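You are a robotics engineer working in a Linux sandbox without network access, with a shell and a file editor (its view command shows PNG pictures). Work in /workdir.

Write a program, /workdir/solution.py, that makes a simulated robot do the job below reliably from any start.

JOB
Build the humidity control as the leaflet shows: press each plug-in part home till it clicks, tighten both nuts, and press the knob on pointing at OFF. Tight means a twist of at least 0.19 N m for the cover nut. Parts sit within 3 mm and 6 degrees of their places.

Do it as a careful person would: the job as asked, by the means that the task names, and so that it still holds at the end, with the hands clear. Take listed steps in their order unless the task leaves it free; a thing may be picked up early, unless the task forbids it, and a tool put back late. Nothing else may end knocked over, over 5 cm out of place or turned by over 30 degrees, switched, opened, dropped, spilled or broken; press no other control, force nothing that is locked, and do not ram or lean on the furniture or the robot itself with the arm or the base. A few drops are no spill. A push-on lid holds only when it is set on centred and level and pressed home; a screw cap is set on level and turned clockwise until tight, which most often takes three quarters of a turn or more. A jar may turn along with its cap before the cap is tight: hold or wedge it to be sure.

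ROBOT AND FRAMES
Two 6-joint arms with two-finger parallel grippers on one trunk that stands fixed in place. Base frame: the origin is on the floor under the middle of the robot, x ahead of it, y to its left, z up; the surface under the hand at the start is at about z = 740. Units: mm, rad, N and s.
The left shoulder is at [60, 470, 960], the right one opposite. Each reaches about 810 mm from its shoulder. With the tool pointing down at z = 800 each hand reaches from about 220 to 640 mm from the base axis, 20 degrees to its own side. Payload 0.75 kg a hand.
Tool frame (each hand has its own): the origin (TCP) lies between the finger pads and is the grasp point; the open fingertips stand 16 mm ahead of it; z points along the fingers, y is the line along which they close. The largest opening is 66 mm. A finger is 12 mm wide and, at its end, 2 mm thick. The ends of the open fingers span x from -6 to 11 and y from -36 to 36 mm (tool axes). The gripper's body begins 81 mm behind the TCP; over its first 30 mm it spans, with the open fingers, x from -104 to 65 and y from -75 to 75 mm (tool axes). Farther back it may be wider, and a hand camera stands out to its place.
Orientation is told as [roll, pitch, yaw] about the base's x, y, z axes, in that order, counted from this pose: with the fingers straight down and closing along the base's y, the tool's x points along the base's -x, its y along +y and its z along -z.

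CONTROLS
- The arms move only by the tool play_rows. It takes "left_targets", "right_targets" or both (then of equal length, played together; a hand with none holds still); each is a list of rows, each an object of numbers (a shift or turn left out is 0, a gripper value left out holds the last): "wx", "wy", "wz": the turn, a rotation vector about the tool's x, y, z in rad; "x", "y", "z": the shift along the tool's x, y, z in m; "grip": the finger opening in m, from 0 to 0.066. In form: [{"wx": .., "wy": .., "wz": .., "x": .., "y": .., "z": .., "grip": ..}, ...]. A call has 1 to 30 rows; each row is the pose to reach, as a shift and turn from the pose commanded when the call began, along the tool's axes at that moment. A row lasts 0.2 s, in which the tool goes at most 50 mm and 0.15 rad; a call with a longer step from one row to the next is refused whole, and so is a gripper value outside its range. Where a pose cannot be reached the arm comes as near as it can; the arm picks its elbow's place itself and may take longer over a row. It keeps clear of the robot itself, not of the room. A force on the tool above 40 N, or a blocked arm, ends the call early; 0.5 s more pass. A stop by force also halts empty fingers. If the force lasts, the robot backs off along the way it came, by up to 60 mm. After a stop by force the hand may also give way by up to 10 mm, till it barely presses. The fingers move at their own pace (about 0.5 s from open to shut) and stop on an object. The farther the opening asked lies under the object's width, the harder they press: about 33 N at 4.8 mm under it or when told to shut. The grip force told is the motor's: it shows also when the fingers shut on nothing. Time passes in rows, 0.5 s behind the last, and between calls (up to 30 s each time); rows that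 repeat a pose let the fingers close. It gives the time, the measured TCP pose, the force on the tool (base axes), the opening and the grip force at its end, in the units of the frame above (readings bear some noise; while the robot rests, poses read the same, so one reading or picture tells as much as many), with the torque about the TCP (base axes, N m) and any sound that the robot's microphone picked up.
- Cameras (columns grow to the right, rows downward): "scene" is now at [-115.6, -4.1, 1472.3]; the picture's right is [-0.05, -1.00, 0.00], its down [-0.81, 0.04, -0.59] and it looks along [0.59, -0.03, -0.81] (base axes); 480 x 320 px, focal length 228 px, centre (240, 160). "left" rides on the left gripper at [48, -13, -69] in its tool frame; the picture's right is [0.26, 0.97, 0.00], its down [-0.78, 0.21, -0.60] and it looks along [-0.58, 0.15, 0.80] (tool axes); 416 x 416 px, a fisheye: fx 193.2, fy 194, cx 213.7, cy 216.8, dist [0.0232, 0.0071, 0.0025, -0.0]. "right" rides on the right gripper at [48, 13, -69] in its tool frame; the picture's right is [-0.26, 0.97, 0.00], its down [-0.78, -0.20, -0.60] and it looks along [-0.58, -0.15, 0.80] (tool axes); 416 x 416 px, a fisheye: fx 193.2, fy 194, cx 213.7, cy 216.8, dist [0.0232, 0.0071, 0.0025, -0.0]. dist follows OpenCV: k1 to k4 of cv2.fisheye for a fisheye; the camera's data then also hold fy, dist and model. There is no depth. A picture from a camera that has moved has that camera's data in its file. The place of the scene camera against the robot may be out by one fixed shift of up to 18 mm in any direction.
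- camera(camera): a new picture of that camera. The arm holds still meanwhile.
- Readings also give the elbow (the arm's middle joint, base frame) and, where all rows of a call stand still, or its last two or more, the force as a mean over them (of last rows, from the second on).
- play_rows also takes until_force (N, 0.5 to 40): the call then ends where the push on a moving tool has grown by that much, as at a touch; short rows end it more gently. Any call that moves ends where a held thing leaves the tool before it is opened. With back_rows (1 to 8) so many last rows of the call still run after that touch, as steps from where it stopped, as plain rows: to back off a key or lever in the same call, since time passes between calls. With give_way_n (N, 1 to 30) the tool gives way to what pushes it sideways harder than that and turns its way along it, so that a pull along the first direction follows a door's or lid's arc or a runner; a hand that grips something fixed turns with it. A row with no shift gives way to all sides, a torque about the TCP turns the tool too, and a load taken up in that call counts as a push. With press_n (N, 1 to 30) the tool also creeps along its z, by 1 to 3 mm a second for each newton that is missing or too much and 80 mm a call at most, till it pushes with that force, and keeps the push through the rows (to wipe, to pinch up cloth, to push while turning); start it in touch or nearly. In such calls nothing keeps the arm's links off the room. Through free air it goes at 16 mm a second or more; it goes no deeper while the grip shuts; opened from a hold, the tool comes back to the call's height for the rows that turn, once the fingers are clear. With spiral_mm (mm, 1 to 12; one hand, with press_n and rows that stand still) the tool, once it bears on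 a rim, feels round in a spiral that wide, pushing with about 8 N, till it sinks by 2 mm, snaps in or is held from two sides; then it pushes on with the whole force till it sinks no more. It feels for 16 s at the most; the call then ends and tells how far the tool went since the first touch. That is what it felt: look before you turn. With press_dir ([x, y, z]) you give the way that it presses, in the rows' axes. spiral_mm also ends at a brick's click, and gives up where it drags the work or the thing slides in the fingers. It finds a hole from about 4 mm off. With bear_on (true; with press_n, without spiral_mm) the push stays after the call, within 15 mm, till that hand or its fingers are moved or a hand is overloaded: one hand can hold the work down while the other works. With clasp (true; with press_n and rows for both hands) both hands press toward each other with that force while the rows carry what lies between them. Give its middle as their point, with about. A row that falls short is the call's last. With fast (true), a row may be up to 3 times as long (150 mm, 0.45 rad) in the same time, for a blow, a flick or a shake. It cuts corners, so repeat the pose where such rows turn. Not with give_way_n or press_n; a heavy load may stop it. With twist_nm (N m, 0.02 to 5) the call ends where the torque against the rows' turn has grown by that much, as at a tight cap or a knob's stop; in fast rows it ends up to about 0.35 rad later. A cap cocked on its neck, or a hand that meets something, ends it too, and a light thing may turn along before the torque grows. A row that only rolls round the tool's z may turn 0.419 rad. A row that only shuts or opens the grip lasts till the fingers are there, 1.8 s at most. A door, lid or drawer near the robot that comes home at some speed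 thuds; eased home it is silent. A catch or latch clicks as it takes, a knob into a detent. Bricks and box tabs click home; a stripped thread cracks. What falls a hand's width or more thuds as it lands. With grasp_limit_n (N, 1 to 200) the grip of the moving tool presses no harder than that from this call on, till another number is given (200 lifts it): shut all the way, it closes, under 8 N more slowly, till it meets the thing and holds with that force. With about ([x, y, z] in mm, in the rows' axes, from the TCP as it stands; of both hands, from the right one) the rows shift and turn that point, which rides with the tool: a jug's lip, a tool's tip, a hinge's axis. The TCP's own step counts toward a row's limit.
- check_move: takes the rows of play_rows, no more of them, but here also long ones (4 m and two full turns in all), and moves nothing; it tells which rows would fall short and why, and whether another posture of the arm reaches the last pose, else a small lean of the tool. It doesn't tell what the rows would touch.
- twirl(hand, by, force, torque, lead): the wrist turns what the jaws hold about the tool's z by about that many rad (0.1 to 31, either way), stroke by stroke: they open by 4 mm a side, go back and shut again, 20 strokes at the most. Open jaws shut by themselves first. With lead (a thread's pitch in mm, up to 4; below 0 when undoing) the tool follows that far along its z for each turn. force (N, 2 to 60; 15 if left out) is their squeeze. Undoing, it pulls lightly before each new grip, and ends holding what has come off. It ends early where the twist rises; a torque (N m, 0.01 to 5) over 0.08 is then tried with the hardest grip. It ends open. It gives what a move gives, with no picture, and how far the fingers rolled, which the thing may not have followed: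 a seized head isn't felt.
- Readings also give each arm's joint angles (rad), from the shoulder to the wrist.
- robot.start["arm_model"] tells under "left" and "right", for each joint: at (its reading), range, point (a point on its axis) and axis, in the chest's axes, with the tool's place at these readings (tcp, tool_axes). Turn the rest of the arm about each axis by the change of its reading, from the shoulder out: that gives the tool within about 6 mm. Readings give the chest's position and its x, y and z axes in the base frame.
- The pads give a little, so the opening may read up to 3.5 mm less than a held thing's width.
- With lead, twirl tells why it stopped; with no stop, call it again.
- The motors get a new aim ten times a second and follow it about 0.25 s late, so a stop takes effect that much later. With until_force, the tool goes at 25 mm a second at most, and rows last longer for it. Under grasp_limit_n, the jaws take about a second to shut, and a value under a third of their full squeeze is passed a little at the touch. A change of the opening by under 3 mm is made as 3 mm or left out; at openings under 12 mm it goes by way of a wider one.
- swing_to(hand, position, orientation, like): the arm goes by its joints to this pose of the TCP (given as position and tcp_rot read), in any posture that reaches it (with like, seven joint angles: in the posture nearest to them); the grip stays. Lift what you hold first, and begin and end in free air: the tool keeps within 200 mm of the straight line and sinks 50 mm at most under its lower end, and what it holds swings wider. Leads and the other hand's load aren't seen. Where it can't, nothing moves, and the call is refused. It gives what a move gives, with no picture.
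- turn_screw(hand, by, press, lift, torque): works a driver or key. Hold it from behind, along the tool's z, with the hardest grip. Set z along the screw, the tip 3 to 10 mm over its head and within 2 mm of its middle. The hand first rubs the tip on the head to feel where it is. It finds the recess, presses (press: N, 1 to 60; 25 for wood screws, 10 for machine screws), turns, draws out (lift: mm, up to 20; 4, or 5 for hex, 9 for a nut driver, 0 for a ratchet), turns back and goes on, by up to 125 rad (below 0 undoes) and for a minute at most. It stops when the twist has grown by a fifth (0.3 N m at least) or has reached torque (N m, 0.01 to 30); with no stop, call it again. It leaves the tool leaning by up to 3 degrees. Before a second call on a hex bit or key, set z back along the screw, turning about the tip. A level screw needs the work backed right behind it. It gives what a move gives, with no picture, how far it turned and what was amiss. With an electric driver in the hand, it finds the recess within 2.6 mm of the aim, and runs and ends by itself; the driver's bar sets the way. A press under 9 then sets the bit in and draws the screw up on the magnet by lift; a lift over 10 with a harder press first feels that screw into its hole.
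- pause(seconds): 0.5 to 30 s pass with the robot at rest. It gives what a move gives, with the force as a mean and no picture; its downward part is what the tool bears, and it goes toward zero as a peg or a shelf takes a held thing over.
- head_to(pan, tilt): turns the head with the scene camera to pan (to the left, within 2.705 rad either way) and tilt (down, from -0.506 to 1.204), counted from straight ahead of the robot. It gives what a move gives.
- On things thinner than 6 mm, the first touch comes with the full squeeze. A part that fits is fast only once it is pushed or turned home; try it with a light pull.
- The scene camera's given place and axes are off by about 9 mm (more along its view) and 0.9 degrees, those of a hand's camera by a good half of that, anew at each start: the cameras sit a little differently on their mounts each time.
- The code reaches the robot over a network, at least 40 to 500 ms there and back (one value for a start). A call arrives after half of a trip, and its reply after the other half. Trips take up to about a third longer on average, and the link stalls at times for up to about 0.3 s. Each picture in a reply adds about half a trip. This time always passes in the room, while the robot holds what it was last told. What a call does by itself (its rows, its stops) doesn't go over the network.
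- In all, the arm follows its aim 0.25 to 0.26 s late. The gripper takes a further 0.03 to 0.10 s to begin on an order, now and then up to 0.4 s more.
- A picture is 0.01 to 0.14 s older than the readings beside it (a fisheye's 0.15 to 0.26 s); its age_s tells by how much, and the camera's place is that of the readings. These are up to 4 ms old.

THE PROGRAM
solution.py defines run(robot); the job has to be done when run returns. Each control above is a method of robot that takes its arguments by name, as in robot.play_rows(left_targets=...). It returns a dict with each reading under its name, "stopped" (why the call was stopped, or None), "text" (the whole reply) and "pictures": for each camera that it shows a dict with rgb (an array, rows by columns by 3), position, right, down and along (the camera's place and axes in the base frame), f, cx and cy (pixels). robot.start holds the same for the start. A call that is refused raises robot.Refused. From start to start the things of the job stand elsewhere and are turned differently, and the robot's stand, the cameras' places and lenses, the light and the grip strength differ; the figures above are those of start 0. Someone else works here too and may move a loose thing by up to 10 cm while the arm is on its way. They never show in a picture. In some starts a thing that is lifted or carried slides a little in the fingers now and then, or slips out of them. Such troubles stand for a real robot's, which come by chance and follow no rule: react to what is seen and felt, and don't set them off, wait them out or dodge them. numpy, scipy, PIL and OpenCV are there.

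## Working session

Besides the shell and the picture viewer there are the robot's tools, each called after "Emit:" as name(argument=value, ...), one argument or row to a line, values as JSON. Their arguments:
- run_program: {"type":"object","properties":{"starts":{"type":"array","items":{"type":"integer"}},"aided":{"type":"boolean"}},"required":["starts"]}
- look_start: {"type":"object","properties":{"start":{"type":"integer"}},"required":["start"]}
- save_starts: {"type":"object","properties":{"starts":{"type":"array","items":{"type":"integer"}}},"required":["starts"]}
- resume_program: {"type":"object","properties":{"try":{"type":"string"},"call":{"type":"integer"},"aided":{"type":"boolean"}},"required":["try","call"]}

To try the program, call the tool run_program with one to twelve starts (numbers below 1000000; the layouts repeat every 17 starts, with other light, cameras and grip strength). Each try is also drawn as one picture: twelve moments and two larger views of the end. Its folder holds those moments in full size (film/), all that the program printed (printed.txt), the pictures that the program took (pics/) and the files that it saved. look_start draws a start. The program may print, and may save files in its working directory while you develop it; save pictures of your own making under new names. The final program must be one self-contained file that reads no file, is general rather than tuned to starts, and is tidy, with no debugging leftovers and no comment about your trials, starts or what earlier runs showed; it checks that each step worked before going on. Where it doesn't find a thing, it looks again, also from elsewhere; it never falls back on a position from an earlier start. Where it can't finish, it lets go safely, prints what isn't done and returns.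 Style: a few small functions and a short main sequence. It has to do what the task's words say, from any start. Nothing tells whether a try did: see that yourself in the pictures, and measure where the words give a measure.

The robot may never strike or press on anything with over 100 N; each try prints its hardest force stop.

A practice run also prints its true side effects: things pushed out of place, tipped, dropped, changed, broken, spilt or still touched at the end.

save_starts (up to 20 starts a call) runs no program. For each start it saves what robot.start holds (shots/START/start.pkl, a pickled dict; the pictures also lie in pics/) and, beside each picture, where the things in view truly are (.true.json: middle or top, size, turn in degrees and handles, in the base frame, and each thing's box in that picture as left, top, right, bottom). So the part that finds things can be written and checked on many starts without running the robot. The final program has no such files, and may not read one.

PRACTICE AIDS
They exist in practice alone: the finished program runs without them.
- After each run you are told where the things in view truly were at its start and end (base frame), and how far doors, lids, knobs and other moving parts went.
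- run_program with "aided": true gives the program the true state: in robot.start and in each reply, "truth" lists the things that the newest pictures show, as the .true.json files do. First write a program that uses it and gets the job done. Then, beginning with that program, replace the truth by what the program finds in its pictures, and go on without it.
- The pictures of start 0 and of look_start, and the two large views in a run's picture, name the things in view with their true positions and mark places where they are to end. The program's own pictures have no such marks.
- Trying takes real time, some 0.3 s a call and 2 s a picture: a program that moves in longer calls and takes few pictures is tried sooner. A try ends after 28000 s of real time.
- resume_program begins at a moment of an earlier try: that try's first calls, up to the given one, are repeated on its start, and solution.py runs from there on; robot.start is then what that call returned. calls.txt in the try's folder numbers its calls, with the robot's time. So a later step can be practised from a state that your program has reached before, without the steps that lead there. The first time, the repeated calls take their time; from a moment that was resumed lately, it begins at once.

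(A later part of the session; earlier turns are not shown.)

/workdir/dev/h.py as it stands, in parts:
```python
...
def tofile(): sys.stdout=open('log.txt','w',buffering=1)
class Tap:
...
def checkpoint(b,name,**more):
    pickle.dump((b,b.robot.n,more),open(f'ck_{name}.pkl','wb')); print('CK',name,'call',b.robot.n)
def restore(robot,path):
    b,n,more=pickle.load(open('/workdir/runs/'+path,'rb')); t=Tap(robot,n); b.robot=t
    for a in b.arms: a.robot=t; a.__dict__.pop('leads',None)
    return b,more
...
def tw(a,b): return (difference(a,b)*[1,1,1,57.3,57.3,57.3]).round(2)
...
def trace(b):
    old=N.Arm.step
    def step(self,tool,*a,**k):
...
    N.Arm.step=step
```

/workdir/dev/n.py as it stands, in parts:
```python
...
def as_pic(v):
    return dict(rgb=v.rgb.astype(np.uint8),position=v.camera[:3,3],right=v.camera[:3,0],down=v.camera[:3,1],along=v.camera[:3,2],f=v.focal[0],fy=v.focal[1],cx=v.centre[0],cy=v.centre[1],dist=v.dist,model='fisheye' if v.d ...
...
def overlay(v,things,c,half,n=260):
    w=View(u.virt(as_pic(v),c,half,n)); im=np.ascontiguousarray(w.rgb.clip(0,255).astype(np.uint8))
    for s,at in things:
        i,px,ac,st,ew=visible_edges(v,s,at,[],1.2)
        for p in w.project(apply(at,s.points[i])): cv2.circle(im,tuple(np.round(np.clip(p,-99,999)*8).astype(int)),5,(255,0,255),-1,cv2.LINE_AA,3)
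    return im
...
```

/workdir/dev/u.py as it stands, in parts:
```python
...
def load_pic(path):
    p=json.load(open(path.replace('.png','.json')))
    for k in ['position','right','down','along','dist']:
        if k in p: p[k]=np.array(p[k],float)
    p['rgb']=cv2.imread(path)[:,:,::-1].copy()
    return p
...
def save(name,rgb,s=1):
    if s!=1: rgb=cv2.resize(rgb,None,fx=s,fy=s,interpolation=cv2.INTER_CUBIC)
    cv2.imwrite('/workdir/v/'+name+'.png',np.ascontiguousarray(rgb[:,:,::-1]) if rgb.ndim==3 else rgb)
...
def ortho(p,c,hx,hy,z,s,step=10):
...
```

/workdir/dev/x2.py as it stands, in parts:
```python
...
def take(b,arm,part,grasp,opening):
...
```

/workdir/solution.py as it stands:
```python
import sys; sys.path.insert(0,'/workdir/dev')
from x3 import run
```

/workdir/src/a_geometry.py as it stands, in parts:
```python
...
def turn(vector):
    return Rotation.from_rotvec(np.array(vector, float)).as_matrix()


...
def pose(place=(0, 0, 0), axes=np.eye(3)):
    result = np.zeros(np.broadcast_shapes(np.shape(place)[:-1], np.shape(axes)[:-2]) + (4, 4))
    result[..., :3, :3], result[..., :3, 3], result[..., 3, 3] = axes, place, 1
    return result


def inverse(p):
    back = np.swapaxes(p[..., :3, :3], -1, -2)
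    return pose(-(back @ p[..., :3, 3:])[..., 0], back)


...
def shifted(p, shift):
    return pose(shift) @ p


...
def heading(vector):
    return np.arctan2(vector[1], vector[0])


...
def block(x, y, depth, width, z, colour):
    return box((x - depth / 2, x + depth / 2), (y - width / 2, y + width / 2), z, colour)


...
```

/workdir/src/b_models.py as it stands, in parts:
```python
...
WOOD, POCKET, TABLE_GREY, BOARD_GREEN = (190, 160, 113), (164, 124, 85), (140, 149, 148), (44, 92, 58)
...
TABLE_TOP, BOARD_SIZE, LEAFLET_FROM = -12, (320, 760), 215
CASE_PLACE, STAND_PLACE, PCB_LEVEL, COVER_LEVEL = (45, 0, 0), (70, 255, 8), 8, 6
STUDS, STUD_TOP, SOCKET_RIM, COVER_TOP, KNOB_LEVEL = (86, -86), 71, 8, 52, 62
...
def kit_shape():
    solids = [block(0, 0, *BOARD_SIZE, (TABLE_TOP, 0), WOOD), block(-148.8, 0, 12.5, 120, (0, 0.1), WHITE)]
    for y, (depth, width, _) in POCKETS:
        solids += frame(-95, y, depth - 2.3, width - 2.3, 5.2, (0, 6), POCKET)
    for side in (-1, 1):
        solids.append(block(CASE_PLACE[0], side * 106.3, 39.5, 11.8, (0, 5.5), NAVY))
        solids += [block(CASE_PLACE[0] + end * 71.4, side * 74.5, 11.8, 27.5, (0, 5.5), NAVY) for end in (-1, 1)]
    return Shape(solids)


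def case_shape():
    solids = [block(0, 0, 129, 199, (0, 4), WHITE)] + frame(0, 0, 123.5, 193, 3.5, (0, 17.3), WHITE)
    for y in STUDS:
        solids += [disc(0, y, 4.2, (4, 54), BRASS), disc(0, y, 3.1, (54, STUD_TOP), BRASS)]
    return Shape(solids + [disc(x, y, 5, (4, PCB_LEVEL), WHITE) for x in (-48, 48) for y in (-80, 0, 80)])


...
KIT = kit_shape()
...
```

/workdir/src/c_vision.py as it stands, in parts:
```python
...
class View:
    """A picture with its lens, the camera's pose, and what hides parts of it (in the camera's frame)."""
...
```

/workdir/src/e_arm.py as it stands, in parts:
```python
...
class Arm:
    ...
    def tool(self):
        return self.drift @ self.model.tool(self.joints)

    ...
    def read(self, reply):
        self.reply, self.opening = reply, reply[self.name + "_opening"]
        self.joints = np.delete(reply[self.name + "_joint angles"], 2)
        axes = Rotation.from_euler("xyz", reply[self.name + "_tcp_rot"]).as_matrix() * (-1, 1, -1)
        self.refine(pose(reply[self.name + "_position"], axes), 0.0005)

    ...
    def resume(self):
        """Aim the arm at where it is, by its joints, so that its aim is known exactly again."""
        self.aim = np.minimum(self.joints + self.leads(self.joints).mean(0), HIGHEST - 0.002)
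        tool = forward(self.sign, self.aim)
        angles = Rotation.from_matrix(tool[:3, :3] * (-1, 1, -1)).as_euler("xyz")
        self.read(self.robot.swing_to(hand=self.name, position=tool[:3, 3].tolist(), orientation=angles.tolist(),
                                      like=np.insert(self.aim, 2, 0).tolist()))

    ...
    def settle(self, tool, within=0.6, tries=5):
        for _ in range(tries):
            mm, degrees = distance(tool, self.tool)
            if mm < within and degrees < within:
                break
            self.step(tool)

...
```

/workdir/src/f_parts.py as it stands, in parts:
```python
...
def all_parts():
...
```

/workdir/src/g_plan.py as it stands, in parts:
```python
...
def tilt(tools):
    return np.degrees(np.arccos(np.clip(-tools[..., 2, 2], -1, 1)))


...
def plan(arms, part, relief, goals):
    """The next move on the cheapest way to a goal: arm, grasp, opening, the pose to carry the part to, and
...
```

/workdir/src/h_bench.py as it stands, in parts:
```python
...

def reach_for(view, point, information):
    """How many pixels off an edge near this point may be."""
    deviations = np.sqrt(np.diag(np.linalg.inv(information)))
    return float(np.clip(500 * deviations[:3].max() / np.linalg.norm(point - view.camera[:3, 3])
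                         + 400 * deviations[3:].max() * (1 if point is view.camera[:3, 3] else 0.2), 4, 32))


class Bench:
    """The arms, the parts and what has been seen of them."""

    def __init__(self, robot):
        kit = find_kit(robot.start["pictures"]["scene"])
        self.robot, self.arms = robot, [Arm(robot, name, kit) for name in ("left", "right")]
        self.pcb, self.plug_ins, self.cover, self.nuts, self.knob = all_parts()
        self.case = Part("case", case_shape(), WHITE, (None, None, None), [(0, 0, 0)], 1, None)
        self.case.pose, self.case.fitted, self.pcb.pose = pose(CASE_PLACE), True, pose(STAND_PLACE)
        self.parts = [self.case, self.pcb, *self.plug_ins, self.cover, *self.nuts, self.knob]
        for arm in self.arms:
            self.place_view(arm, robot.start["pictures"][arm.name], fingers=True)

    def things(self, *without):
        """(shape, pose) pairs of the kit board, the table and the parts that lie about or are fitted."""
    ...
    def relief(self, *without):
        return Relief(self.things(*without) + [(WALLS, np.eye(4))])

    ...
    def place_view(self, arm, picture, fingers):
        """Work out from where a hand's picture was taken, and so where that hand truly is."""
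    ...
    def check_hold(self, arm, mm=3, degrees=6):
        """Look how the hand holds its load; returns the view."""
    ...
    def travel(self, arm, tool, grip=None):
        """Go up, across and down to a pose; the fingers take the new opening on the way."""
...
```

```bash
cd /workdir; cat dev/n.py dev/u.py dev/h.py; echo ------; cat dev/x1.py dev/x2.py dev/x3.py
```

```text
"final-style code plus dev helpers"
import glob,pickle,json,time
for f in sorted(glob.glob('/workdir/src/[a-y]_*.py')): exec(compile(open(f).read(),f,'exec'))
from u import load_pic,save,grid,label,bright
import u
np.set_printoptions(precision=2,suppress=True,linewidth=170)
def truth(st):
    T={}
    for c in['scene','left','right']:
        for t in json.load(open(f'/workdir/shots/{st%17}/pics/000_{c}.true.json'))['things']:
            if not any(t['centre']==o['centre'] for o in T.get(t['name'],[])): T.setdefault(t['name'],[]).append(t)
    return T
def kit_of(st): return np.array([*truth(st)['control kit board'][0]['centre'][:2],752])
def as_pic(v):
    return dict(rgb=v.rgb.astype(np.uint8),position=v.camera[:3,3],right=v.camera[:3,0],down=v.camera[:3,1],along=v.camera[:3,2],f=v.focal[0],fy=v.focal[1],cx=v.centre[0],cy=v.centre[1],dist=v.dist,model='fisheye' if v.dist is not None else None)
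def draw(view,things,s=2,others=[],sp=3):
    im=np.ascontiguousarray(cv2.resize(view.rgb,None,fx=s,fy=s,interpolation=cv2.INTER_CUBIC).clip(0,255).astype(np.uint8))
    for sh,at in things:
        i,px,ac,st,ew=visible_edges(view,sh,at,[t for t in things+others if t[1] is not at],sp)
        for p in px: cv2.circle(im,tuple(np.round(((p+.5)*s-.5)*8).astype(int)),6,(255,0,255),-1,cv2.LINE_AA,3)
    return im
def overlay(v,things,c,half,n=260):
    w=View(u.virt(as_pic(v),c,half,n)); im=np.ascontiguousarray(w.rgb.clip(0,255).astype(np.uint8))
    for s,at in things:
        i,px,ac,st,ew=visible_edges(v,s,at,[],1.2)
        for p in w.project(apply(at,s.points[i])): cv2.circle(im,tuple(np.round(np.clip(p,-99,999)*8).astype(int)),5,(255,0,255),-1,cv2.LINE_AA,3)
    return im
STARTS=list(range(17))+[17,20,34,1000]
import json, pickle, numpy as np, cv2
from scipy.spatial.transform import Rotation as Rot
def load_pic(path):
    p=json.load(open(path.replace('.png','.json')))
    for k in ['position','right','down','along','dist']:
        if k in p: p[k]=np.array(p[k],float)
    p['rgb']=cv2.imread(path)[:,:,::-1].copy()
    return p
def ray(p,uv):
    uv=np.atleast_2d(np.array(uv,float))
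    x=(uv[:,0]-p['cx'])/p['f']; y=(uv[:,1]-p['cy'])/p.get('fy',p['f'])
    if p.get('model')=='fisheye':
        rd=np.hypot(x,y); th=rd.copy(); k=p['dist']
        for _ in range(8):
            t2=th*th; th=rd/(1+t2*(k[0]+t2*(k[1]+t2*(k[2]+t2*k[3]))))
        s=np.sin(th)/np.maximum(rd,1e-9); d=np.stack([x*s,y*s,np.cos(th)],1)
    else: d=np.stack([x,y,np.ones_like(x)],1)
    return d@np.array([p['right'],p['down'],p['along']])
def hit(p,uv,z):
    d=ray(p,uv); return p['position']+d*((z-p['position'][2])/d[:,2])[:,None]
def proj(p,X):
    X=np.asarray(X,float); c=(X-p['position'])@np.array([p['right'],p['down'],p['along']]).T
    if p.get('model')=='fisheye':
        r=np.hypot(c[...,0],c[...,1]); th=np.arctan2(r,c[...,2]); k=p['dist']; t2=th*th
        s=th*(1+t2*(k[0]+t2*(k[1]+t2*(k[2]+t2*k[3]))))/np.maximum(r,1e-9)
    else: s=1/c[...,2]
    return np.stack([p['cx']+p['f']*c[...,0]*s,p['cy']+p.get('fy',p['f'])*c[...,1]*s],-1)
def save(name,rgb,s=1):
    if s!=1: rgb=cv2.resize(rgb,None,fx=s,fy=s,interpolation=cv2.INTER_CUBIC)
    cv2.imwrite('/workdir/v/'+name+'.png',np.ascontiguousarray(rgb[:,:,::-1]) if rgb.ndim==3 else rgb)
def grid(ims,n):
    h=max(i.shape[0] for i in ims); w=max(i.shape[1] for i in ims)
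    ims=[cv2.copyMakeBorder(i,0,h-i.shape[0],0,w-i.shape[1],cv2.BORDER_CONSTANT) for i in ims]
    while len(ims)%n: ims.append(np.zeros_like(ims[0]))
    return np.vstack([np.hstack(ims[i:i+n]) for i in range(0,len(ims),n)])
def virt(p,T,half,n,up=(0,0,1)):
    "pinhole view from the picture's place, aimed at T, spanning +-half mm there"
    a=np.array(T,float)-p['position']; d=np.linalg.norm(a); a/=d
    up=np.array(up,float)
    if abs(a@up)>.97: up=np.array([1.,0,0])
    r=np.cross(a,up); r/=np.linalg.norm(r); dn=np.cross(a,r)
    q=dict(position=p['position'],right=r,down=dn,along=a,f=n/2/half*d,cx=(n-1)/2,cy=(n-1)/2)
    uv=np.stack(np.meshgrid(np.arange(n),np.arange(n)),-1).reshape(-1,2)
    m=proj(p,p['position']+ray(q,uv)).reshape(n,n,2).astype(np.float32)
    q['rgb']=cv2.remap(p['rgb'],m[...,0],m[...,1],cv2.INTER_CUBIC)
    return q
def bright(im,g=1.5): return np.clip(255*(im/255.)**.8*g**.5,0,255).astype(np.uint8)
def label(im,t):
    im=np.ascontiguousarray(im); cv2.putText(im,str(t),(3,14),0,.5,(255,255,0),1); return im
def moved(p,x):
    q=dict(p); R=Rot.from_rotvec(x[3:]).as_matrix(); q['position']=p['position']+x[:3]
    for k in ['right','down','along']: q[k]=R@p[k]
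    return q
def pnp(p,X,uv):
    from scipy.optimize import least_squares
    r=least_squares(lambda x:np.r_[(proj(moved(p,x),np.array(X,float))-np.array(uv)).ravel(),x[:3]*.01],np.zeros(6)); print('pnp',r.x[:3].round(1),np.degrees(r.x[3:]).round(2),np.abs(r.fun).max().round(2))
    return moved(p,r.x)
def ortho(p,c,hx,hy,z,s,step=10):
    X,Y=np.meshgrid(np.arange(hx,-hx,-1/s)+c[0],np.arange(hy,-hy,-1/s)+c[1],indexing='ij')
    m=proj(p,np.stack([X,Y,np.full_like(X,z)],-1)).astype(np.float32)
    im=bright(cv2.remap(p['rgb'],m[...,0],m[...,1],cv2.INTER_CUBIC),1.2)
    if step:
        for x in range(-(hx//step)*step,hx,step):
            for y in range(-(hy//step)*step,hy,step):
                cv2.circle(im,(int((hy-y)*s),int((hx-x)*s)),2 if x%50==0 and y%50==0 else 1,(255,0,255),-1)
    return im
"experiment harness"
import sys; sys.path.insert(0,'/workdir/dev')
from n import *
import n as N, os
def tofile(): sys.stdout=open('log.txt','w',buffering=1)
class Tap:
    def __init__(s,robot,n0=0): s._r=robot; s.n=n0; s.start=robot.start; s.Refused=robot.Refused; s.log=[]; s.verbose=False
    def __getattr__(s,name):
        if name.startswith('_'): raise AttributeError(name)
        f=getattr(s._r,name)
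        def g(*a,**k):
            try: r=f(*a,**k)
            except s.Refused as e: print('REFUSED',name,e); raise
            s.n+=1
            extra={a:b for a,b in r.items() if not a.startswith(('left_','right_','chest','head')) and a not in('stopped','text','time','pictures','truth','taken') and 'allow' not in a}
            if extra or r['stopped']: print(f'   #{s.n}',r['stopped'] or '',extra)
            odd=[l for l in r['text'].split('\n') if l and not l.startswith(('left','right','chest','head','time'))]
            if odd and name!='camera': print('   |',' | '.join(odd))
            if 'truth' in r: s.truth=r['truth']
            return r
        return g
    def __getstate__(s): return {}
def checkpoint(b,name,**more):
    pickle.dump((b,b.robot.n,more),open(f'ck_{name}.pkl','wb')); print('CK',name,'call',b.robot.n)
def restore(robot,path):
    b,n,more=pickle.load(open('/workdir/runs/'+path,'rb')); t=Tap(robot,n); b.robot=t
    for a in b.arms: a.robot=t; a.__dict__.pop('leads',None)
    return b,more
def show(b,arm,tag='',goal=None):
    r=arm.reply; s=f"{tag} #{b.robot.n} t{r['time']:.0f} tcp{arm.tool[:3,3].round(1)} e{((arm.joints-arm.aim)*1e3).round().astype(int)} F{np.array(r[arm.name+'_contact_force']).round()} M{np.array(r[arm.name+'_wrist_torque']).round(2)} op{arm.opening}"
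    if goal is not None: s+=f" err{(difference(arm.tool,goal)*[1,1,1,57.3,57.3,57.3]).round(1)}"
    print(s)
def tw(a,b): return (difference(a,b)*[1,1,1,57.3,57.3,57.3]).round(2)
def snap(b,view,name,things=None):
    im=draw(view,things if things is not None else [(p.shape,p.pose) for p in b.parts if p.pose is not None],2,sp=4)
    cv2.imwrite(f'my_{name}.png',im[:,:,::-1])
def truth_poses(b,st,views):
    "rough poses from the saved truth, sharpened by fits"
    T=truth(st); names={'red fuse':'red fuse','purple fuse':'purple fuse','sensor':'humidity sensor','knob':'control knob','cover':'control cover'}
    for p in [b.cover]+b.plug_ins+b.nuts+[b.knob]:
        n=names.get(p.name) or ('plug-in relay' if 'relay' in p.name else 'cover nut' if 'nut' in p.name else p.name.replace('plug','terminal plug'))
        if not T.get(n): continue
        t=T[n].pop(0); c=np.array(t['centre'])-kit_of(st); best=[]
        vs=[v for v in views if v.shows(v.project(c[None]),20)[0] and v.cast([],v.project(c[None]))[3][0]<0]
        vs=sorted(vs,key=lambda v:np.linalg.norm(v.camera[:3,3]-c))[:4]
        for r in [X*np.radians(t['tilt']),Y*np.radians(t['tilt'])][:1+(t['tilt']>0)]:
            for a in range(0,360,90 if p.name!='knob' else 20):
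                R=turn(Z*np.radians(t['yaw']+a))@turn(r); f=Fit(vs,[(p.shape,pose(c-R@p.middle,R))],b.things(p),spread(1,4),4,c); best.append((f.score,a,f.pose))
        s,a,p.pose=max(best,key=lambda b:b[0]); print(p.name,round(s,2),len(vs),(p.centre-c).round(1),end='; ')
    print()

def trace(b):
    old=N.Arm.step
    def step(self,tool,*a,**k):
        q0=self.joints; way=self.way_to(tool); old(self,tool,*a,**k)
        print('    step way',(way*1e3).round().astype(int),'miss',((self.joints-q0-way)*1e3).round(1),'err',tw(self.tool,tool).round(1),'lead',((self.aim-self.joints)*1e3).round().astype(int))
    N.Arm.step=step
------
from h import *
def run(robot):
    st=int(os.getcwd().split('start')[-1]); t=time.process_time()
    b=Bench(Tap(robot)); views=b.survey(); print(len(views),'views',time.process_time()-t)
    for a in b.arms: print(a.name,a.model.values[:3].round(1),(a.model.values[3:12]*1e3).round(),a.model.values[12:15].round(1),(a.leads*1e3).round().tolist())
    pickle.dump([as_pic(v)|dict(riders=v.riders) for v in views],open('survey.pkl','wb'))
    print('pcb',b.refit(b.pcb,views,spread((2,2,.3),(.1,.1,1))),tw(b.pcb.pose,pose(STAND_PLACE)),'case',b.refit(b.case,views,spread((1,1,.1),(.05,.05,.5))),tw(b.case.pose,pose(CASE_PLACE)))
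    truth_poses(b,st,views); checkpoint(b,'survey')
from h import *
def take(b,arm,part,grasp,opening):
    tool=part.pose@grasp; back=unit(Z-tool[:3,1]*tool[2,1])
    b.travel(arm,shifted(tool,back*30),opening)
    view=b.look(arm); old=part.pose; s=b.refit(part,[view],spread((2,2,.5),(1,1,3))); print('refit',s,tw(part.pose,old),'drift',tw(arm.tool,arm.model.tool(arm.joints))); snap(b,view,'pre'+part.name)
    tool=part.pose@grasp
    for gap in(18,8): arm.step(shifted(tool,back*gap))
    arm.settle(tool); show(b,arm,'at',tool)
    arm.grip(0); show(b,arm,'gripped',tool)
    arm.load,arm.hold=part,inverse(arm.tool)@part.pose; h0=arm.hold
    arm.step(shifted(arm.tool,12*Z)); arm.step(shifted(arm.tool,20*Z)); show(b,arm,'lifted')
    view=b.check_hold(arm); print('hold',view.hold_score,tw(arm.hold,h0),'drift',tw(arm.tool,arm.model.tool(arm.joints))); snap(b,view,'held'+part.name)
def run(robot):
    tofile(); st=int(os.getcwd().split('start')[-1]); b,_=restore(robot,f'008_start{st}/ck_survey.pkl'); trace(b)
    p=b.pcb; goal=b.case.pose@p.seat
    arm,g,o,to,ok=plan(b.arms,p,b.relief(p),goal[None]); take(b,arm,p,g,o); checkpoint(b,'pcbheld')
    b.travel(arm,shifted(goal,74*Z)@inverse(arm.hold))
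    for z in (72,67,60,50,44,36,24,12,4,-1):
        if z>45:
            h0=arm.hold; view=b.check_hold(arm,1,1.5); print('hold',view.hold_score,view.placed,tw(arm.hold,h0),'drift',tw(arm.tool,arm.model.tool(arm.joints))); snap(b,view,f'pcb{z}')
        T=shifted(goal,z*Z)@inverse(arm.hold); arm.settle(T,.5,3); show(b,arm,f'z{z}',T)
    view=b.check_hold(arm,1,1.5); print('pcb at',tw(p.pose,goal)); snap(b,view,'pcbdown')
    arm.grip(o); arm.load=None; arm.step(shifted(arm.tool,30*Z)); view=b.look(arm); print(b.refit(p,[view],spread(1,1)),tw(p.pose,goal)); p.fitted=True
    _,T=b.viewpoint(arm,np.array([70,255,0]),(.4,0,-1),150); b.travel(arm,T); snap(b,b.look(arm),'stand',[])
    checkpoint(b,'pcb')
from h import *
def swing(arm,q):
    T=forward(arm.sign,q)
    arm.read(arm.robot.swing_to(hand=arm.name,position=T[:3,3].tolist(),orientation=Rotation.from_matrix(T[:3,:3]*(-1,1,-1)).as_euler('xyz').tolist(),like=np.insert(q,2,0).tolist())); arm.aim=q
def run(robot):
    tofile(); b,_=restore(robot,'008_start8/ck_survey.pkl'); arm=b.arms[0]; L={}
    np.set_printoptions(precision=1,suppress=True,linewidth=200)
    for pi,T in enumerate([pose((45,0,70),leaning([-50],[35])[0]),pose((45,20,80),leaning([0],[45])[1]),pose((-100,200,80),leaning([60],[35])[0])]):
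        arm.leads=np.array([[-3, -14, -3, -4, -4, -4], [3, 4, 14, 4, 4, 4]]) / 1000
        b.travel(arm,shifted(T,70*Z)); swing(arm,arm.aim); print('posture',(arm.aim*100).round())
        for mode,dz,rows in [('swing',10,0),('swing',4,0),('rows',10,1),('rows',10,3),('rows',4,1),('rows',2,1)]:
            arm.sweep([arm.joints_for(shifted(T,(9*dz+50)*Z))]); arm.sweep([arm.joints_for(shifted(T,9*dz*Z))]);E=[];D=[]
            for z in np.arange(8,-1,-1)*dz:
                G=shifted(T,z*Z); q=arm.joints_for(G)
                if mode=='swing': swing(arm,q)
                else: arm.play(np.linspace(arm.aim,q,rows+1)[1:])
                E.append(tw(arm.tool,G)); D.append((arm.joints-q)*1e3)
            E,D=np.array(E[1:]),np.array(D[1:]); print(mode,dz,rows,'mean',E.mean(0)[:3],'step rms',np.sqrt((np.diff(E,axis=0)**2).mean(0))[:3],'q',D.mean(0).round(),np.sqrt((np.diff(D,axis=0)**2).mean(0)))
```

```bash
cd /workdir; cat dev/t25.py dev/mg.py; ls runs/009_start8 runs/008_start8; ls shots; head -c 2500 shots/8/pics/000_scene.true.json
```

```text
from n import *
W=pickle.load(open('W7.pkl','rb')); CASE,PCB=case_shape(),pcb_shape()
th=[(KIT,np.eye(4)),(CASE,pose(CASE_PLACE)),(PCB,pose(STAND_PLACE)),(TABLE,np.eye(4))]
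def mismatch(rgb,colour,gain,flat=False):
    shade=np.geomspace(.3,1.35,22)[:,None]; warm=np.array([1.1,1,.86])**np.clip((.85-shade)*3,0,1.5)
    tones=[colour*shade,colour*shade*warm]+[colour*shade[13:20]+w for w in((15,) if flat else(15,30,45))]
    tones=np.float32(np.log(np.minimum(np.vstack(tones)*gain,255)+40)); p=np.log(rgb.reshape(-1,3)+40)
    f=lambda a:a-.7*a.mean(1,keepdims=True)
    p,tones=f(p),f(tones)
    d=(np.sum(tones**2,1)-2*p@tones.T).min(1)+np.sum(p**2,1)
    return np.sqrt(np.maximum(d,0)).reshape(rgb.shape[:-1])/.025
px=np.stack(np.meshgrid(np.arange(.5,416,2),np.arange(.5,416,2)),-1).reshape(-1,2); ims=[]
for st,k in[(0,40),(4,3),(7,50),(15,38),(15,12),(7,14)]:
    T=truth(st); c0=np.array([-60,-120 if k>35 else 150,150])
    v=sorted([v for v in W[st] if v.camera[2,2]<-.8],key=lambda v:np.linalg.norm(v.camera[:3,3]-c0))[0]; t=time.time()
    d,c,n,o=v.cast(th,px); P=v.camera[:3,3]+v.rays(px)*np.where(np.isfinite(d),d,1e4)[:,None]
    ok=v.shows(px)&(np.abs(P[:,0])<240)&(np.abs(P[:,1])<480)&(o<4)&(o>=0); m=ok&np.all(c==WOOD,1)
    gain=np.median(v.smooth[::2,::2].reshape(-1,3)[m],0)/WOOD
    bg=np.full((416,416),4.,np.float32); up=lambda m:cv2.resize(np.uint8(m).reshape(208,208),(416,416),interpolation=0)
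    for a in np.unique(c[ok],axis=0):
        m=cv2.dilate(up(np.all(c==a,1)),np.ones((3,3)))>0; bg[m]=np.minimum(bg[m],mismatch(v.smooth[m],a,gain,True))
    C=np.array([WHITE,GREY,SLATE,BRASS,YELLOW,RED,PURPLE,GREEN,ORANGE,BLUE]); D=np.array([mismatch(v.smooth,a,gain) for a in C])
    L=np.clip((bg-D.min(0)-.5)/2,0,1)*up(ok); print(time.time()-t,gain)
    ims+=[v.rgb.astype(np.uint8)[:330],(C[D.argmin(0)]*L[...,None]+(1-L[...,None])*(0,0,0)).astype(np.uint8)[:330]]
save('a',grid(ims,4))
import sys,cv2,glob; from u import *
d,cols,size=sys.argv[1],int(sys.argv[2]),int(sys.argv[3]); ims=[]
for n in sys.argv[4:]:
    for f in sorted(glob.glob(f'/workdir/runs/{d}/my_{n}.png')): im=cv2.imread(f)[:,:,::-1]; ims.append(label(cv2.resize(im,(size,size*im.shape[0]//im.shape[1]),interpolation=cv2.INTER_AREA),f.split('my_')[1][:-4]))
save('a',grid(ims,cols))
runs/008_start8:
calls.txt
ck_survey.pkl
film
film.png
pics
printed.txt
solution.py
survey.pkl

runs/009_start8:
calls.txt
ck_pcb.pkl
ck_pcbheld.pkl
film
film.png
log.txt
my_heldcircuit board.png
my_pcb50.png
my_pcb60.png
my_pcb67.png
my_pcb72.png
my_pcbdown.png
my_precircuit board.png
my_stand.png
pics
printed.txt
solution.py
0
1
10
1000
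11
12
13
14
15
16
17
2
20
3
34
4
5
6
7
8
9
{"time_s": 0.0, "things": [{"name": "circuit board", "centre": [540.0, 195.0, 796.0], "size": [190.0, 120.0, 72.0], "yaw": -90.0, "tilt": 0, "foot_top_z": [760.0, 832.0], "box": [115, 138, 161, 170]}, {"name": "control cover", "centre": [526.0, -391.0, 783.0], "size": [208.0, 138.0, 63.0], "yaw": 94.0, "tilt": 0, "foot_top_z": [752.0, 815.0], "box": [231, 102, 280, 138]}, {"name": "plug-in relay", "centre": [413.0, 163.0, 763.0], "size": [22.0, 28.0, 35.0], "yaw": -70.0, "tilt": 90, "foot_top_z": [752.0, 774.0], "box": [143, 168, 154, 178]}, {"name": "plug-in relay", "centre": [331.0, 53.0, 763.0], "size": [22.0, 28.0, 35.0], "yaw": 56.0, "tilt": 90, "foot_top_z": [752.0, 774.0], "box": [173, 175, 184, 184]}, {"name": "purple fuse", "centre": [375.0, 85.0, 764.0], "size": [22.0, 9.0, 24.0], "yaw": -90.0, "tilt": 0, "foot_top_z": [752.0, 776.0]}, {"name": "red fuse", "centre": [642.0, 200.0, 750.0], "size": [22.0, 9.0, 24.0], "yaw": 24.0, "tilt": 90, "foot_top_z": [740.0, 760.0]}, {"name": "humidity sensor", "centre": [411.0, 41.0, 759.0], "size": [26.0, 14.0, 32.0], "yaw": 115.0, "tilt": 90, "foot_top_z": [752.0, 766.0], "box": [173, 160, 182, 169]}, {"name": "green terminal plug", "centre": [321.0, -239.0, 758.0], "size": [28.0, 13.0, 26.0], "yaw": -80.0, "tilt": 90, "foot_top_z": [752.0, 765.0], "box": [240, 157, 247, 165]}, {"name": "orange terminal plug", "centre": [399.0, -156.0, 758.0], "size": [28.0, 13.0, 26.0], "yaw": -101.0, "tilt": 90, "foot_top_z": [752.0, 765.0], "box": [217, 151, 224, 157]}, {"name": "blue terminal plug", "centre": [313.0, -330.0, 758.0], "size": [28.0, 13.0, 26.0], "yaw": 33.0, "tilt": 90, "foot_top_z": [752.0, 765.0], "box": [259, 152, 266, 159]}, {"name": "grey terminal plug", "centre": [375.0,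 -200.0, 765.0], "size": [28.0, 13.0, 26.0], "yaw": -90.0, "tilt": 0, "foot_top_z": [752.0, 778.0]}, {"name": "cover nut", "centre": [415.0, -385.0, 758.0], "size": [25.0, 25.0, 13.0], "yaw": -90.0, "tilt": 0, "foot_top_z": [752.0, 765.0]}, {"name": "cover nut", "centre": [304.0, -451.0, 752.0], "size": [25.0, 25.0, 13.0], "yaw": 116.0, "tilt": 90, "foot_top_z": [735.0, 768.0]}, {"name": "control knob", "centre": [398.0, -55.0, 762.0], "size": [32.0, 32.0, 20.0], "yaw": -54.0, "tilt": 0, "foot_top_z": [752.0, 772.0], "box": [195, 156, 203, 164]}, {"name": "control kit board", "centre": [470.0, -60.0, 750.0], "size": [760.0, 320.0, 20.0], "yaw": -90.0, "tilt": 0, "foot_top_z": [740.0, 760.0], "box": [110, 115, 283, 209]}, {"name": "co
```

```bash
cd /workdir; ls v start0/pics; tail -30 runs/009_start8/log.txt; tail -c 2500 runs/009_start8/printed.txt
```

```text
start0/pics:
000_left.json
000_left.png
000_right.json
000_right.png
000_scene.json
000_scene.png

v:
a.png
b.png
c.png
z50 #81 t132 tcp[43.4  2.5 87.1] e[  2  19 -14  -1  16   5] F[-6.  7. -3.] M[-0.13 -0.06  0.03] op21.0 err[ 0.4 -1.1  5.2 -0.1 -0.2 -0.1]
    step way [ -1  10  17   7 -23  -6] miss [-1.7 -5.1 -7.1  4.1  4.  -5.9] err [ 1.5 -0.8  6.1 -0.4 -0.3 -0.2] leads [[-2, -38, 14, 0, -9, 3], [1, 2, 8, -6, -16, -3]]
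    step way [ 2  5  7 -4 -4  6] miss [-0.4 -5.3 -2.7  2.8  2.4 -2.6] err [ 0.5 -0.8  4.6 -0.3 -0.2 -0.1] leads [[-2, -38, 14, -3, -11, 3], [2, 8, 11, -6, -16, -1]]
    step way [ 0  5  3 -3 -2  3] miss [ 0.9 -5.8  5.4 -2.4 -1.4  6.2] err [-0.4  0.   2.  -0.1  0.   0.2] leads [[-2, -38, 14, -1, -10, 3], [2, 13, 6, -6, -16, -7]]
z44 #84 t137 tcp[42.7  3.7 77.8] e[ 1  9 -7  2 12  5] F[ 4. -6. -3.] M[ 0.05  0.05 -0.01] op21.0 err[-0.4  0.   2.  -0.1  0.   0.2]
    step way [ -1  17   0   5 -15 -10] miss [ 1.8 11.4 -1.6 -5.5  1.6 10.2] err [-1.5  0.8 -7.6  0.5  0.5  0.3] leads [[-4, -38, 14, -1, -12, -7], [2, 3, 6, -1, -16, -7]]
    step way [ -2 -11   2   5  -2 -10] miss [ -0.6 -12.3   5.2   4.6   4.2  -1.8] err [-0.3 -0.   6.1 -0.3  0.  -0. ] leads [[-4, -28, 14, -1, -16, -6], [2, 3, 1, -6, -16, -7]]
    step way [ 1 12 -5 -5 -4  2] miss [-0.6 -4.1  5.5  3.4 -4.6  1.2] err [ 0.1 -0.   1.2 -0.3  0.   0.2] leads [[-4, -28, 8, -4, -11, -6], [2, 7, 1, -6, -16, -8]]
z36 #87 t142 tcp[43.1  3.6 69.1] e[ 0  8 -2  6 11  7] F[-3.  2. -2.] M[0.09 0.13 0.04] op21.0 err[ 0.1 -0.   1.2 -0.3  0.   0.2]
    step way [  0  22   0   1 -18  -7] miss [  0.9  18.  -14.7  -2.5   3.6   2.1] err [-0.2 -0.3 -7.   0.3  0.2 -0. ] leads [[-4, -28, 8, -4, -15, -8], [2, -3, 1, -3, -16, -8]]
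    step way [ -1 -18  15   3  -4  -2] miss [  1.   15.9  -1.3   0.6 -10.9  -1.8] err [-0.6 -0.1 -9.3  0.2  0.1 -0. ] leads [[-5, -38, 8, -4, -5, -6], [2, -3, 2, -4, -16, -8]]
    step way [ -1 -16   1  -1  11   2] miss [ 1.   9.1  2.  -2.4 -1.9  2.2] err [-1.3  0.9 -6.9  0.4  0.3  0. ] leads [[-6, -40, 8, -1, -5, -6], [2, -3, 0, -4, -14, -10]]
z24 #90 t147 tcp[41.7  4.6 49. ] e[ 2 29 -3  1  8  9] F[ 1. -2. -5.] M[-0.15 -0.07  0.08] op21.0 err[-1.3  0.9 -6.9  0.4  0.3  0. ]
    step way [ -1  10   1   7 -20  -8] miss [-0.   2.6 -2.9  2.   0.1  0.8] err [ 0.  -0.4 -0.6 -0.1  0.1  0.1] leads [[-6, -40, 8, -1, -5, -7], [2, -5, 3, -6, -14, -10]]
    step way [ 0 -3  3 -2  0 -1] miss [-0.2  2.1 -0.6  3.3 -1.4 -2.8] err [-0.1 -0.2 -1.  -0.1  0.1 -0.1] leads [[-6, -40, 8, -5, -5, -4], [2, -5, 3, -6, -14, -10]]
    step way [ 0 -2  1 -3  1  3] miss [ 0.1 -0.2  9.2  0.  -9.8 -1.1] err [-0.3  0.6 -2.5  0.  -0.1  0. ] leads [[-6, -40, 8, -5, -5, -4], [2, -5, -6, -6, -4, -9]]
z12 #93 t151 tcp[42.8  4.2 41.4] e[ 2 22  3  5 -1  6] F[ 3. -3. -4.] M[-0.13 -0.07  0.  ] op21.0 err[-0.3  0.6 -2.5  0.  -0.1  0. ]
    step way [ 0 14 -9  3 -4 -3] miss [  0.3 -14.1  15.4   4.2  -1.   -9.5] err [-1.4  0.5  3.8  0.  -0.1 -0.4] leads [[-6, -40, -2, -5, -4, 6], [2, 5, -6, -10, -4, -9]]
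    step way [  0  14 -15  -4   1   9] miss [  0.5 -10.5   7.5   0.2   1.7  -2.5] err [-0.5  0.   4.1 -0.  -0.1 -0.2] leads [[-6, -40, -9, -5, -4, 6], [2, 15, -6, -10, -6, -7]]
    step way [ 0 10 -7  0 -2  2] miss [  0.6   8.3 -22.1  -4.5  17.2   7.7] err [ 0.6 -1.   1.2  0.1  0.2  0.1] leads [[-6, -40, 1, -5, -14, 6], [2, 7, -6, -10, -6, -15]]
z4 #96 t156 tcp[43.6  2.6 37. ] e[  2  21 -15   3  22   8] F[-7.  8.  2.] M[-0.17 -0.19  0.15] op21.0 err[ 0.6 -1.   1.2  0.1  0.2  0.1]
    step way [ -1   1  21   6 -25 -10] miss [  0.7  -0.5 -20.2  -6.2  21.5  10. ] err [ 0.8 -1.2  6.   0.   0.1  0.1] leads [[-6, -40, 1, -5, -24, -4], [2, 7, 4, -4, -6, -15]]
    step way [ -1   0  20   6 -21 -10] miss [ 0.4 -4.6 -9.4 -1.4  9.7  4.8] err [ 0.8 -1.3  5.9 -0.2 -0.1  0.1] leads [[-7, -40, 1, -5, -34, -9], [2, 7, 14, -2, -6, -15]]
    step way [  0   5   9   1 -10  -5] miss [ 0.5 -8.7 -0.2  0.5  0.7  2.9] err [ 0.6 -1.3  6.  -0.4 -0.2  0.1] leads [[-7, -40, 1, -5, -34, -12], [2, 16, 14, -3, -6, -15]]
z-1 #99 t160 tcp[43.7  2.3 36.9] e[ 3  8 -7  4 20 15] F[-10.   9.   3.] M[-0.17 -0.25  0.23] op21.0 err[ 0.6 -1.3  6.  -0.4 -0.2  0.1]
pcb at [ 0.46 -0.6   5.67 -0.03 -0.13  0.3 ]
    step way [  0 -48  -8 -11  54  15] miss [  0.1  -6.1  12.8   2.2 -19.9 -16.7] err [ 0.9 -0.8  1.3 -0.3 -0.9 -0.6] leads [[-7, -34, -9, -7, -34, -12], [2, 16, 14, -3, 4, -5]]
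0.6880174813035328 [ 0.42 -0.62  5.58  0.01  0.06  0.13]
    step way [ 10 -46 134 -12 -99  23] miss [ -0.6   5.  -16.9   6.4  -3.   -4.8] err [ 2.9 -2.4  2.1 -0.7 -0.6 -0.2] leads [[-7, -39, -9, -14, -31, -12], [3, 16, 24, -3, 4, 0]]
CK pcb call 107
```

View /workdir/runs/009_start8/film.png

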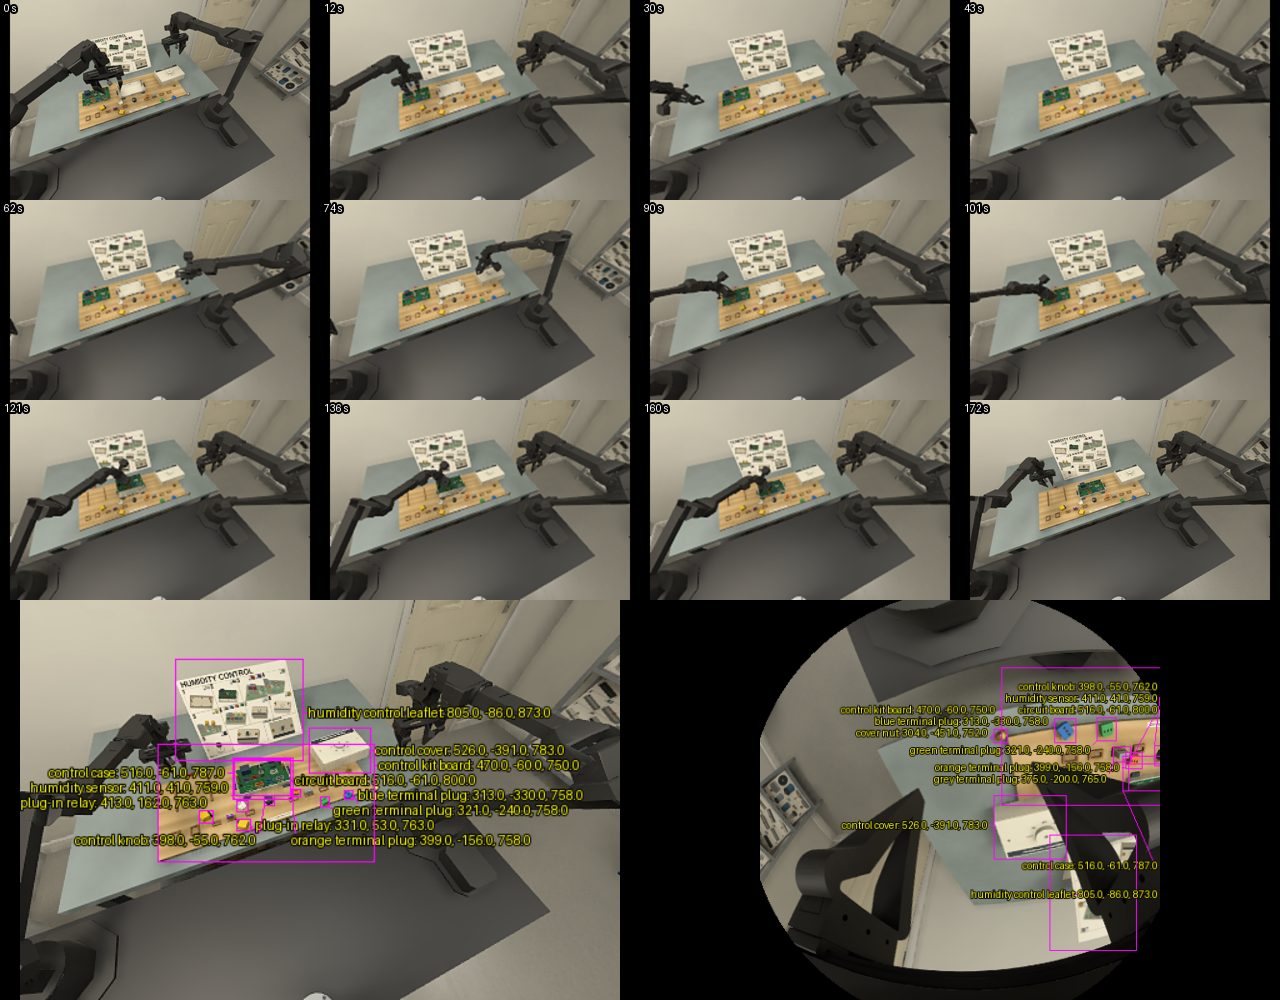

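```bash
cd /workdir; python - <<'E'
import re
s=open('src/b_models.py').read()
s=s.replace("(70, 255, 8), 8, 6","(70, 255, 8), 12, 6")
s=s.replace("""        solids.append(block(CASE_PLACE[0], side * 106.3""","""        solids.append(block(STAND_PLACE[0], STAND_PLACE[1] + side * 55, 120, 6, (0, STAND_PLACE[2]), WOOD))
        solids.append(block(CASE_PLACE[0], side * 106.3""")
open('src/b_models.py','w').write(s)
s=open('src/h_bench.py').read()
s=s[:s.index("def reach_for")]+s[s.index("class Bench"):]
s=s.replace("""            self.place_view(arm, robot.start["pictures"][arm.name], fingers=True)
""","""            self.place_view(arm, robot.start["pictures"][arm.name], fingers=True)
            arm.resume()
""")
open('src/h_bench.py','w').write(s)
s=open('dev/h.py').read()
s=s.replace("""    return b,more
def show""","""    pcb,pl,cover,nuts,knob=all_parts(); new={p.name:p for p in [pcb,*pl,cover,*nuts,knob]}
    for p in b.parts:
        if p.name in new: p.__dict__={**new[p.name].__dict__,**{k:v for k,v in p.__dict__.items() if k in('pose','information','fitted')}}
    b.case.shape=case_shape()
    return b,more
def show""")
open('dev/h.py','w').write(s)
E
cd dev; cat > t34.py <<'E'
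from h import *
b,_=restore(type('R',(),dict(start=None,Refused=Exception))(),'009_start8/ck_pcb.pkl')
print(b.pcb.pose[:3,3],b.case.pose[:3,3])
im=cv2.imread('/workdir/runs/009_start8/my_stand.png')[:,:,::-1]
import glob
f=sorted(glob.glob('/workdir/runs/009_start8/pics/*left.png'))[-1]; p=load_pic(f); v=View(p)
a=b.arms[0]; v.camera=a.tool@a.model.mount
save('a',np.hstack([u.ortho(as_pic(v),(70,255),100,100,8,3),overlay(v,[(KIT,np.eye(4))],(70,255,0),100,600)]))
for p in b.plug_ins:
    if p.pose is None: continue
    t=time.time()
    try:
        goals=b.pcb.pose@p.seat@p.twins
        arm,g,o,to,ok=plan(b.arms,p,b.relief(p),goals); print(p.name,arm.name,'tilt',tilt(p.pose@g).round(),tilt(to@g).round(),'g',g[:3,3].round(1),g[:3,1].round(1),o,ok,to[:3,3].round(),round(time.time()-t,1))
    except Setback as e: print(p.name,e)
E
python t34.py
```

```text
[45.4  -0.52 13.56] [44.98  0.1  -0.03]
red fuse no way was found to take it there
purple fuse left tilt 30.0 30.0 g [ -0.  -10.   23.8] [ 1. -0.  0.] 18.0 True [43. 59. 16.] 0.2
sensor right tilt 18.0 20.0 g [-11.4   0.   13.9] [-0. -1. -0.] 35.0 False [-115. -319.    7.] 0.9
first relay left tilt 0.0 0.0 g [ 0.  13.5 21.3] [-1. -0. -0.] 37.0 False [-45. 187.  11.] 0.3
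second relay right tilt 59.0 31.0 g [-3.9  9.8 39.6] [-1.   0.  -0.2] 41.0 True [ 82. -52.  16.] 0.2
green plug right tilt 41.0 50.0 g [-12.7   0.   21.8] [-0. -1. -0.] 37.0 True [ 2. 59. 16.] 0.2
orange plug right tilt 50.0 40.0 g [-11.5   0.   24. ] [-0. -1. -0.] 37.0 True [ 2. 19. 16.] 0.3
blue plug right tilt 49.0 40.0 g [-5.8  0.  28.7] [-0.  1. -0.] 37.0 True [  2. -21.  16.] 0.2
grey plug right tilt 9.0 10.0 g [ 6.   0.  28.7] [-0.  1. -0.] 37.0 True [  3. -61.  16.] 0.2
```

View /workdir/v/a.png

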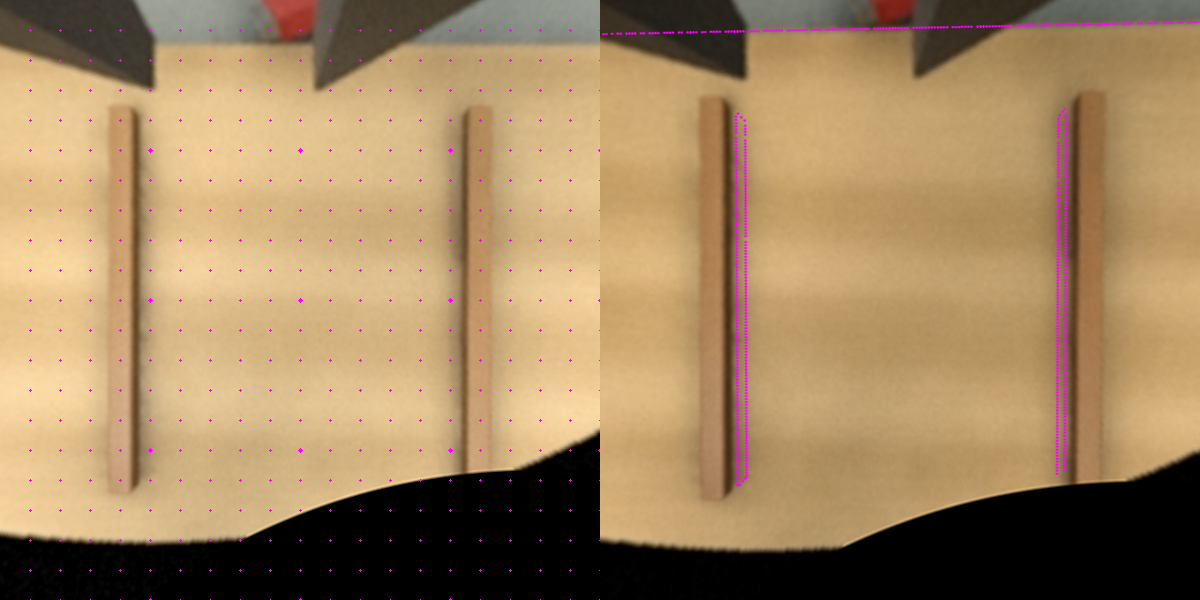

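```bash
cd /workdir; sed -i 's/STAND_PLACE\[1\] + side \* 55, 120, 6, (0, STAND_PLACE\[2\]), WOOD/STAND_PLACE[1] + side * 60, 130, 8, (0, STAND_PLACE[2]), POCKET/' src/b_models.py
cat > dev/x4.py <<'E'
from h import *
from x2 import take
def zoom(b,view,name,part,half=35):
    cv2.imwrite(f'my_{name}.png',overlay(view,[(part.shape,part.pose),(b.pcb.shape,b.pcb.pose)],part.centre-Z*10,half,400)[:,:,::-1])
def run(robot):
    tofile(); b,_=restore(robot,'009_start8/ck_pcb.pkl'); trace(b)
    for a in b.arms: a.resume()
    b.pcb.pose[2,3]=12; b.pcb.pose[:3,:3]=turn(Z*heading(b.pcb.pose[:3,0]))
    p=b.plug_ins[1]; goals=b.pcb.pose@p.seat@p.twins
    arm,g,o,to,ok=plan(b.arms,p,b.relief(p),goals); take(b,arm,p,g,o)
    b.travel(arm,shifted(to,30*Z)@inverse(arm.hold))
    for z in (20,12,8):
        h0=arm.hold; view=b.check_hold(arm,1,1.5); print('hold',view.hold_score,view.placed,tw(arm.hold,h0),'drift',tw(arm.tool,arm.model.tool(arm.joints))); zoom(b,view,f'z{z}',p)
        T=shifted(to,z*Z)@inverse(arm.hold); arm.settle(T,.5,3); show(b,arm,f'z{z}',T)
    view=b.check_hold(arm,1,1.5); print('at',tw(p.pose,to)); zoom(b,view,'above',p)
    checkpoint(b,'above',to=to)
    for z in (6,4,2,0,-2,-4,-6):
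        T=shifted(to,z*Z)@inverse(arm.hold); arm.step(T); show(b,arm,f'z{z}',T); print('   part',tw(arm.tool@arm.hold,to))
    view=b.check_hold(arm,1,1.5); print('at',tw(p.pose,to)); zoom(b,view,'down',p)
    checkpoint(b,'down',to=to)
E
sed -i 's/from x[0-9]* import/from x4 import/' solution.py
```

```text
(no output)
```

Emit:
resume_program(
  try="009_start8",
  call=107,
)

```text
start 8: the program ran to its end; ended at 217 s after 41 calls; force stops 0; side effects: hs fuse0 is still touched; picture: runs/014_start8/film.png
truly, at the start (base frame, mm): circuit board middle [540.0, 195.0, 796.0], turned -90.0 degrees; control cover middle [526.0, -391.0, 783.0], turned 94.0 degrees; plug-in relay middle [413.0, 163.0, 763.0], turned -70.0 degrees; plug-in relay middle [331.0, 53.0, 763.0], turned 56.0 degrees; purple fuse middle [375.0, 85.0, 764.0], turned -90.0 degrees; red fuse middle [642.0, 200.0, 750.0], turned 24.0 degrees; humidity sensor middle [411.0, 41.0, 759.0], turned 115.0 degrees; green terminal plug middle [321.0, -239.0, 758.0], turned -80.0 degrees; orange terminal plug middle [399.0, -156.0, 758.0], turned -101.0 degrees; blue terminal plug middle [313.0, -330.0, 758.0], turned 33.0 degrees; grey terminal plug middle [375.0, -200.0, 765.0], turned -90.0 degrees; cover nut middle [415.0, -385.0, 758.0], turned -90.0 degrees; cover nut middle [304.0, -451.0, 752.0], turned 116.0 degrees; control knob middle [398.0, -55.0, 762.0], turned -54.0 degrees; control kit board middle [470.0, -60.0, 750.0], turned -90.0 degrees; control case middle [515.0, -60.0, 787.0], turned -90.0 degrees
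truly, at the end (base frame, mm): circuit board middle [516.0, -61.0, 800.0], turned -90.0 degrees; control cover middle [526.0, -391.0, 783.0], turned 94.0 degrees; plug-in relay middle [413.0, 162.0, 763.0], turned -63.0 degrees; plug-in relay middle [331.0, 53.0, 763.0], turned 50.0 degrees; purple fuse middle [515.0, -3.0, 786.0], turned -87.0 degrees; red fuse middle [643.0, 200.0, 750.0], turned 24.0 degrees; humidity sensor middle [412.0, 41.0, 759.0], turned 115.0 degrees; green terminal plug middle [321.0, -240.0, 758.0], turned -80.0 degrees; orange terminal plug middle [399.0, -156.0, 758.0], turned -101.0 degrees; blue terminal plug middle [313.0, -330.0, 758.0], turned 33.0 degrees; grey terminal plug middle [375.0, -200.0, 765.0], turned -90.0 degrees; cover nut middle [304.0, -451.0, 752.0], turned 116.0 degrees; control knob middle [398.0, -55.0, 762.0], turned -54.0 degrees; control case middle [515.0, -61.0, 787.0], turned -90.0 degrees; control kit board middle [470.0, -60.0, 750.0], turned -90.0 degrees; humidity control leaflet middle [805.0, -86.0, 873.0], turned -88.0 degrees
```

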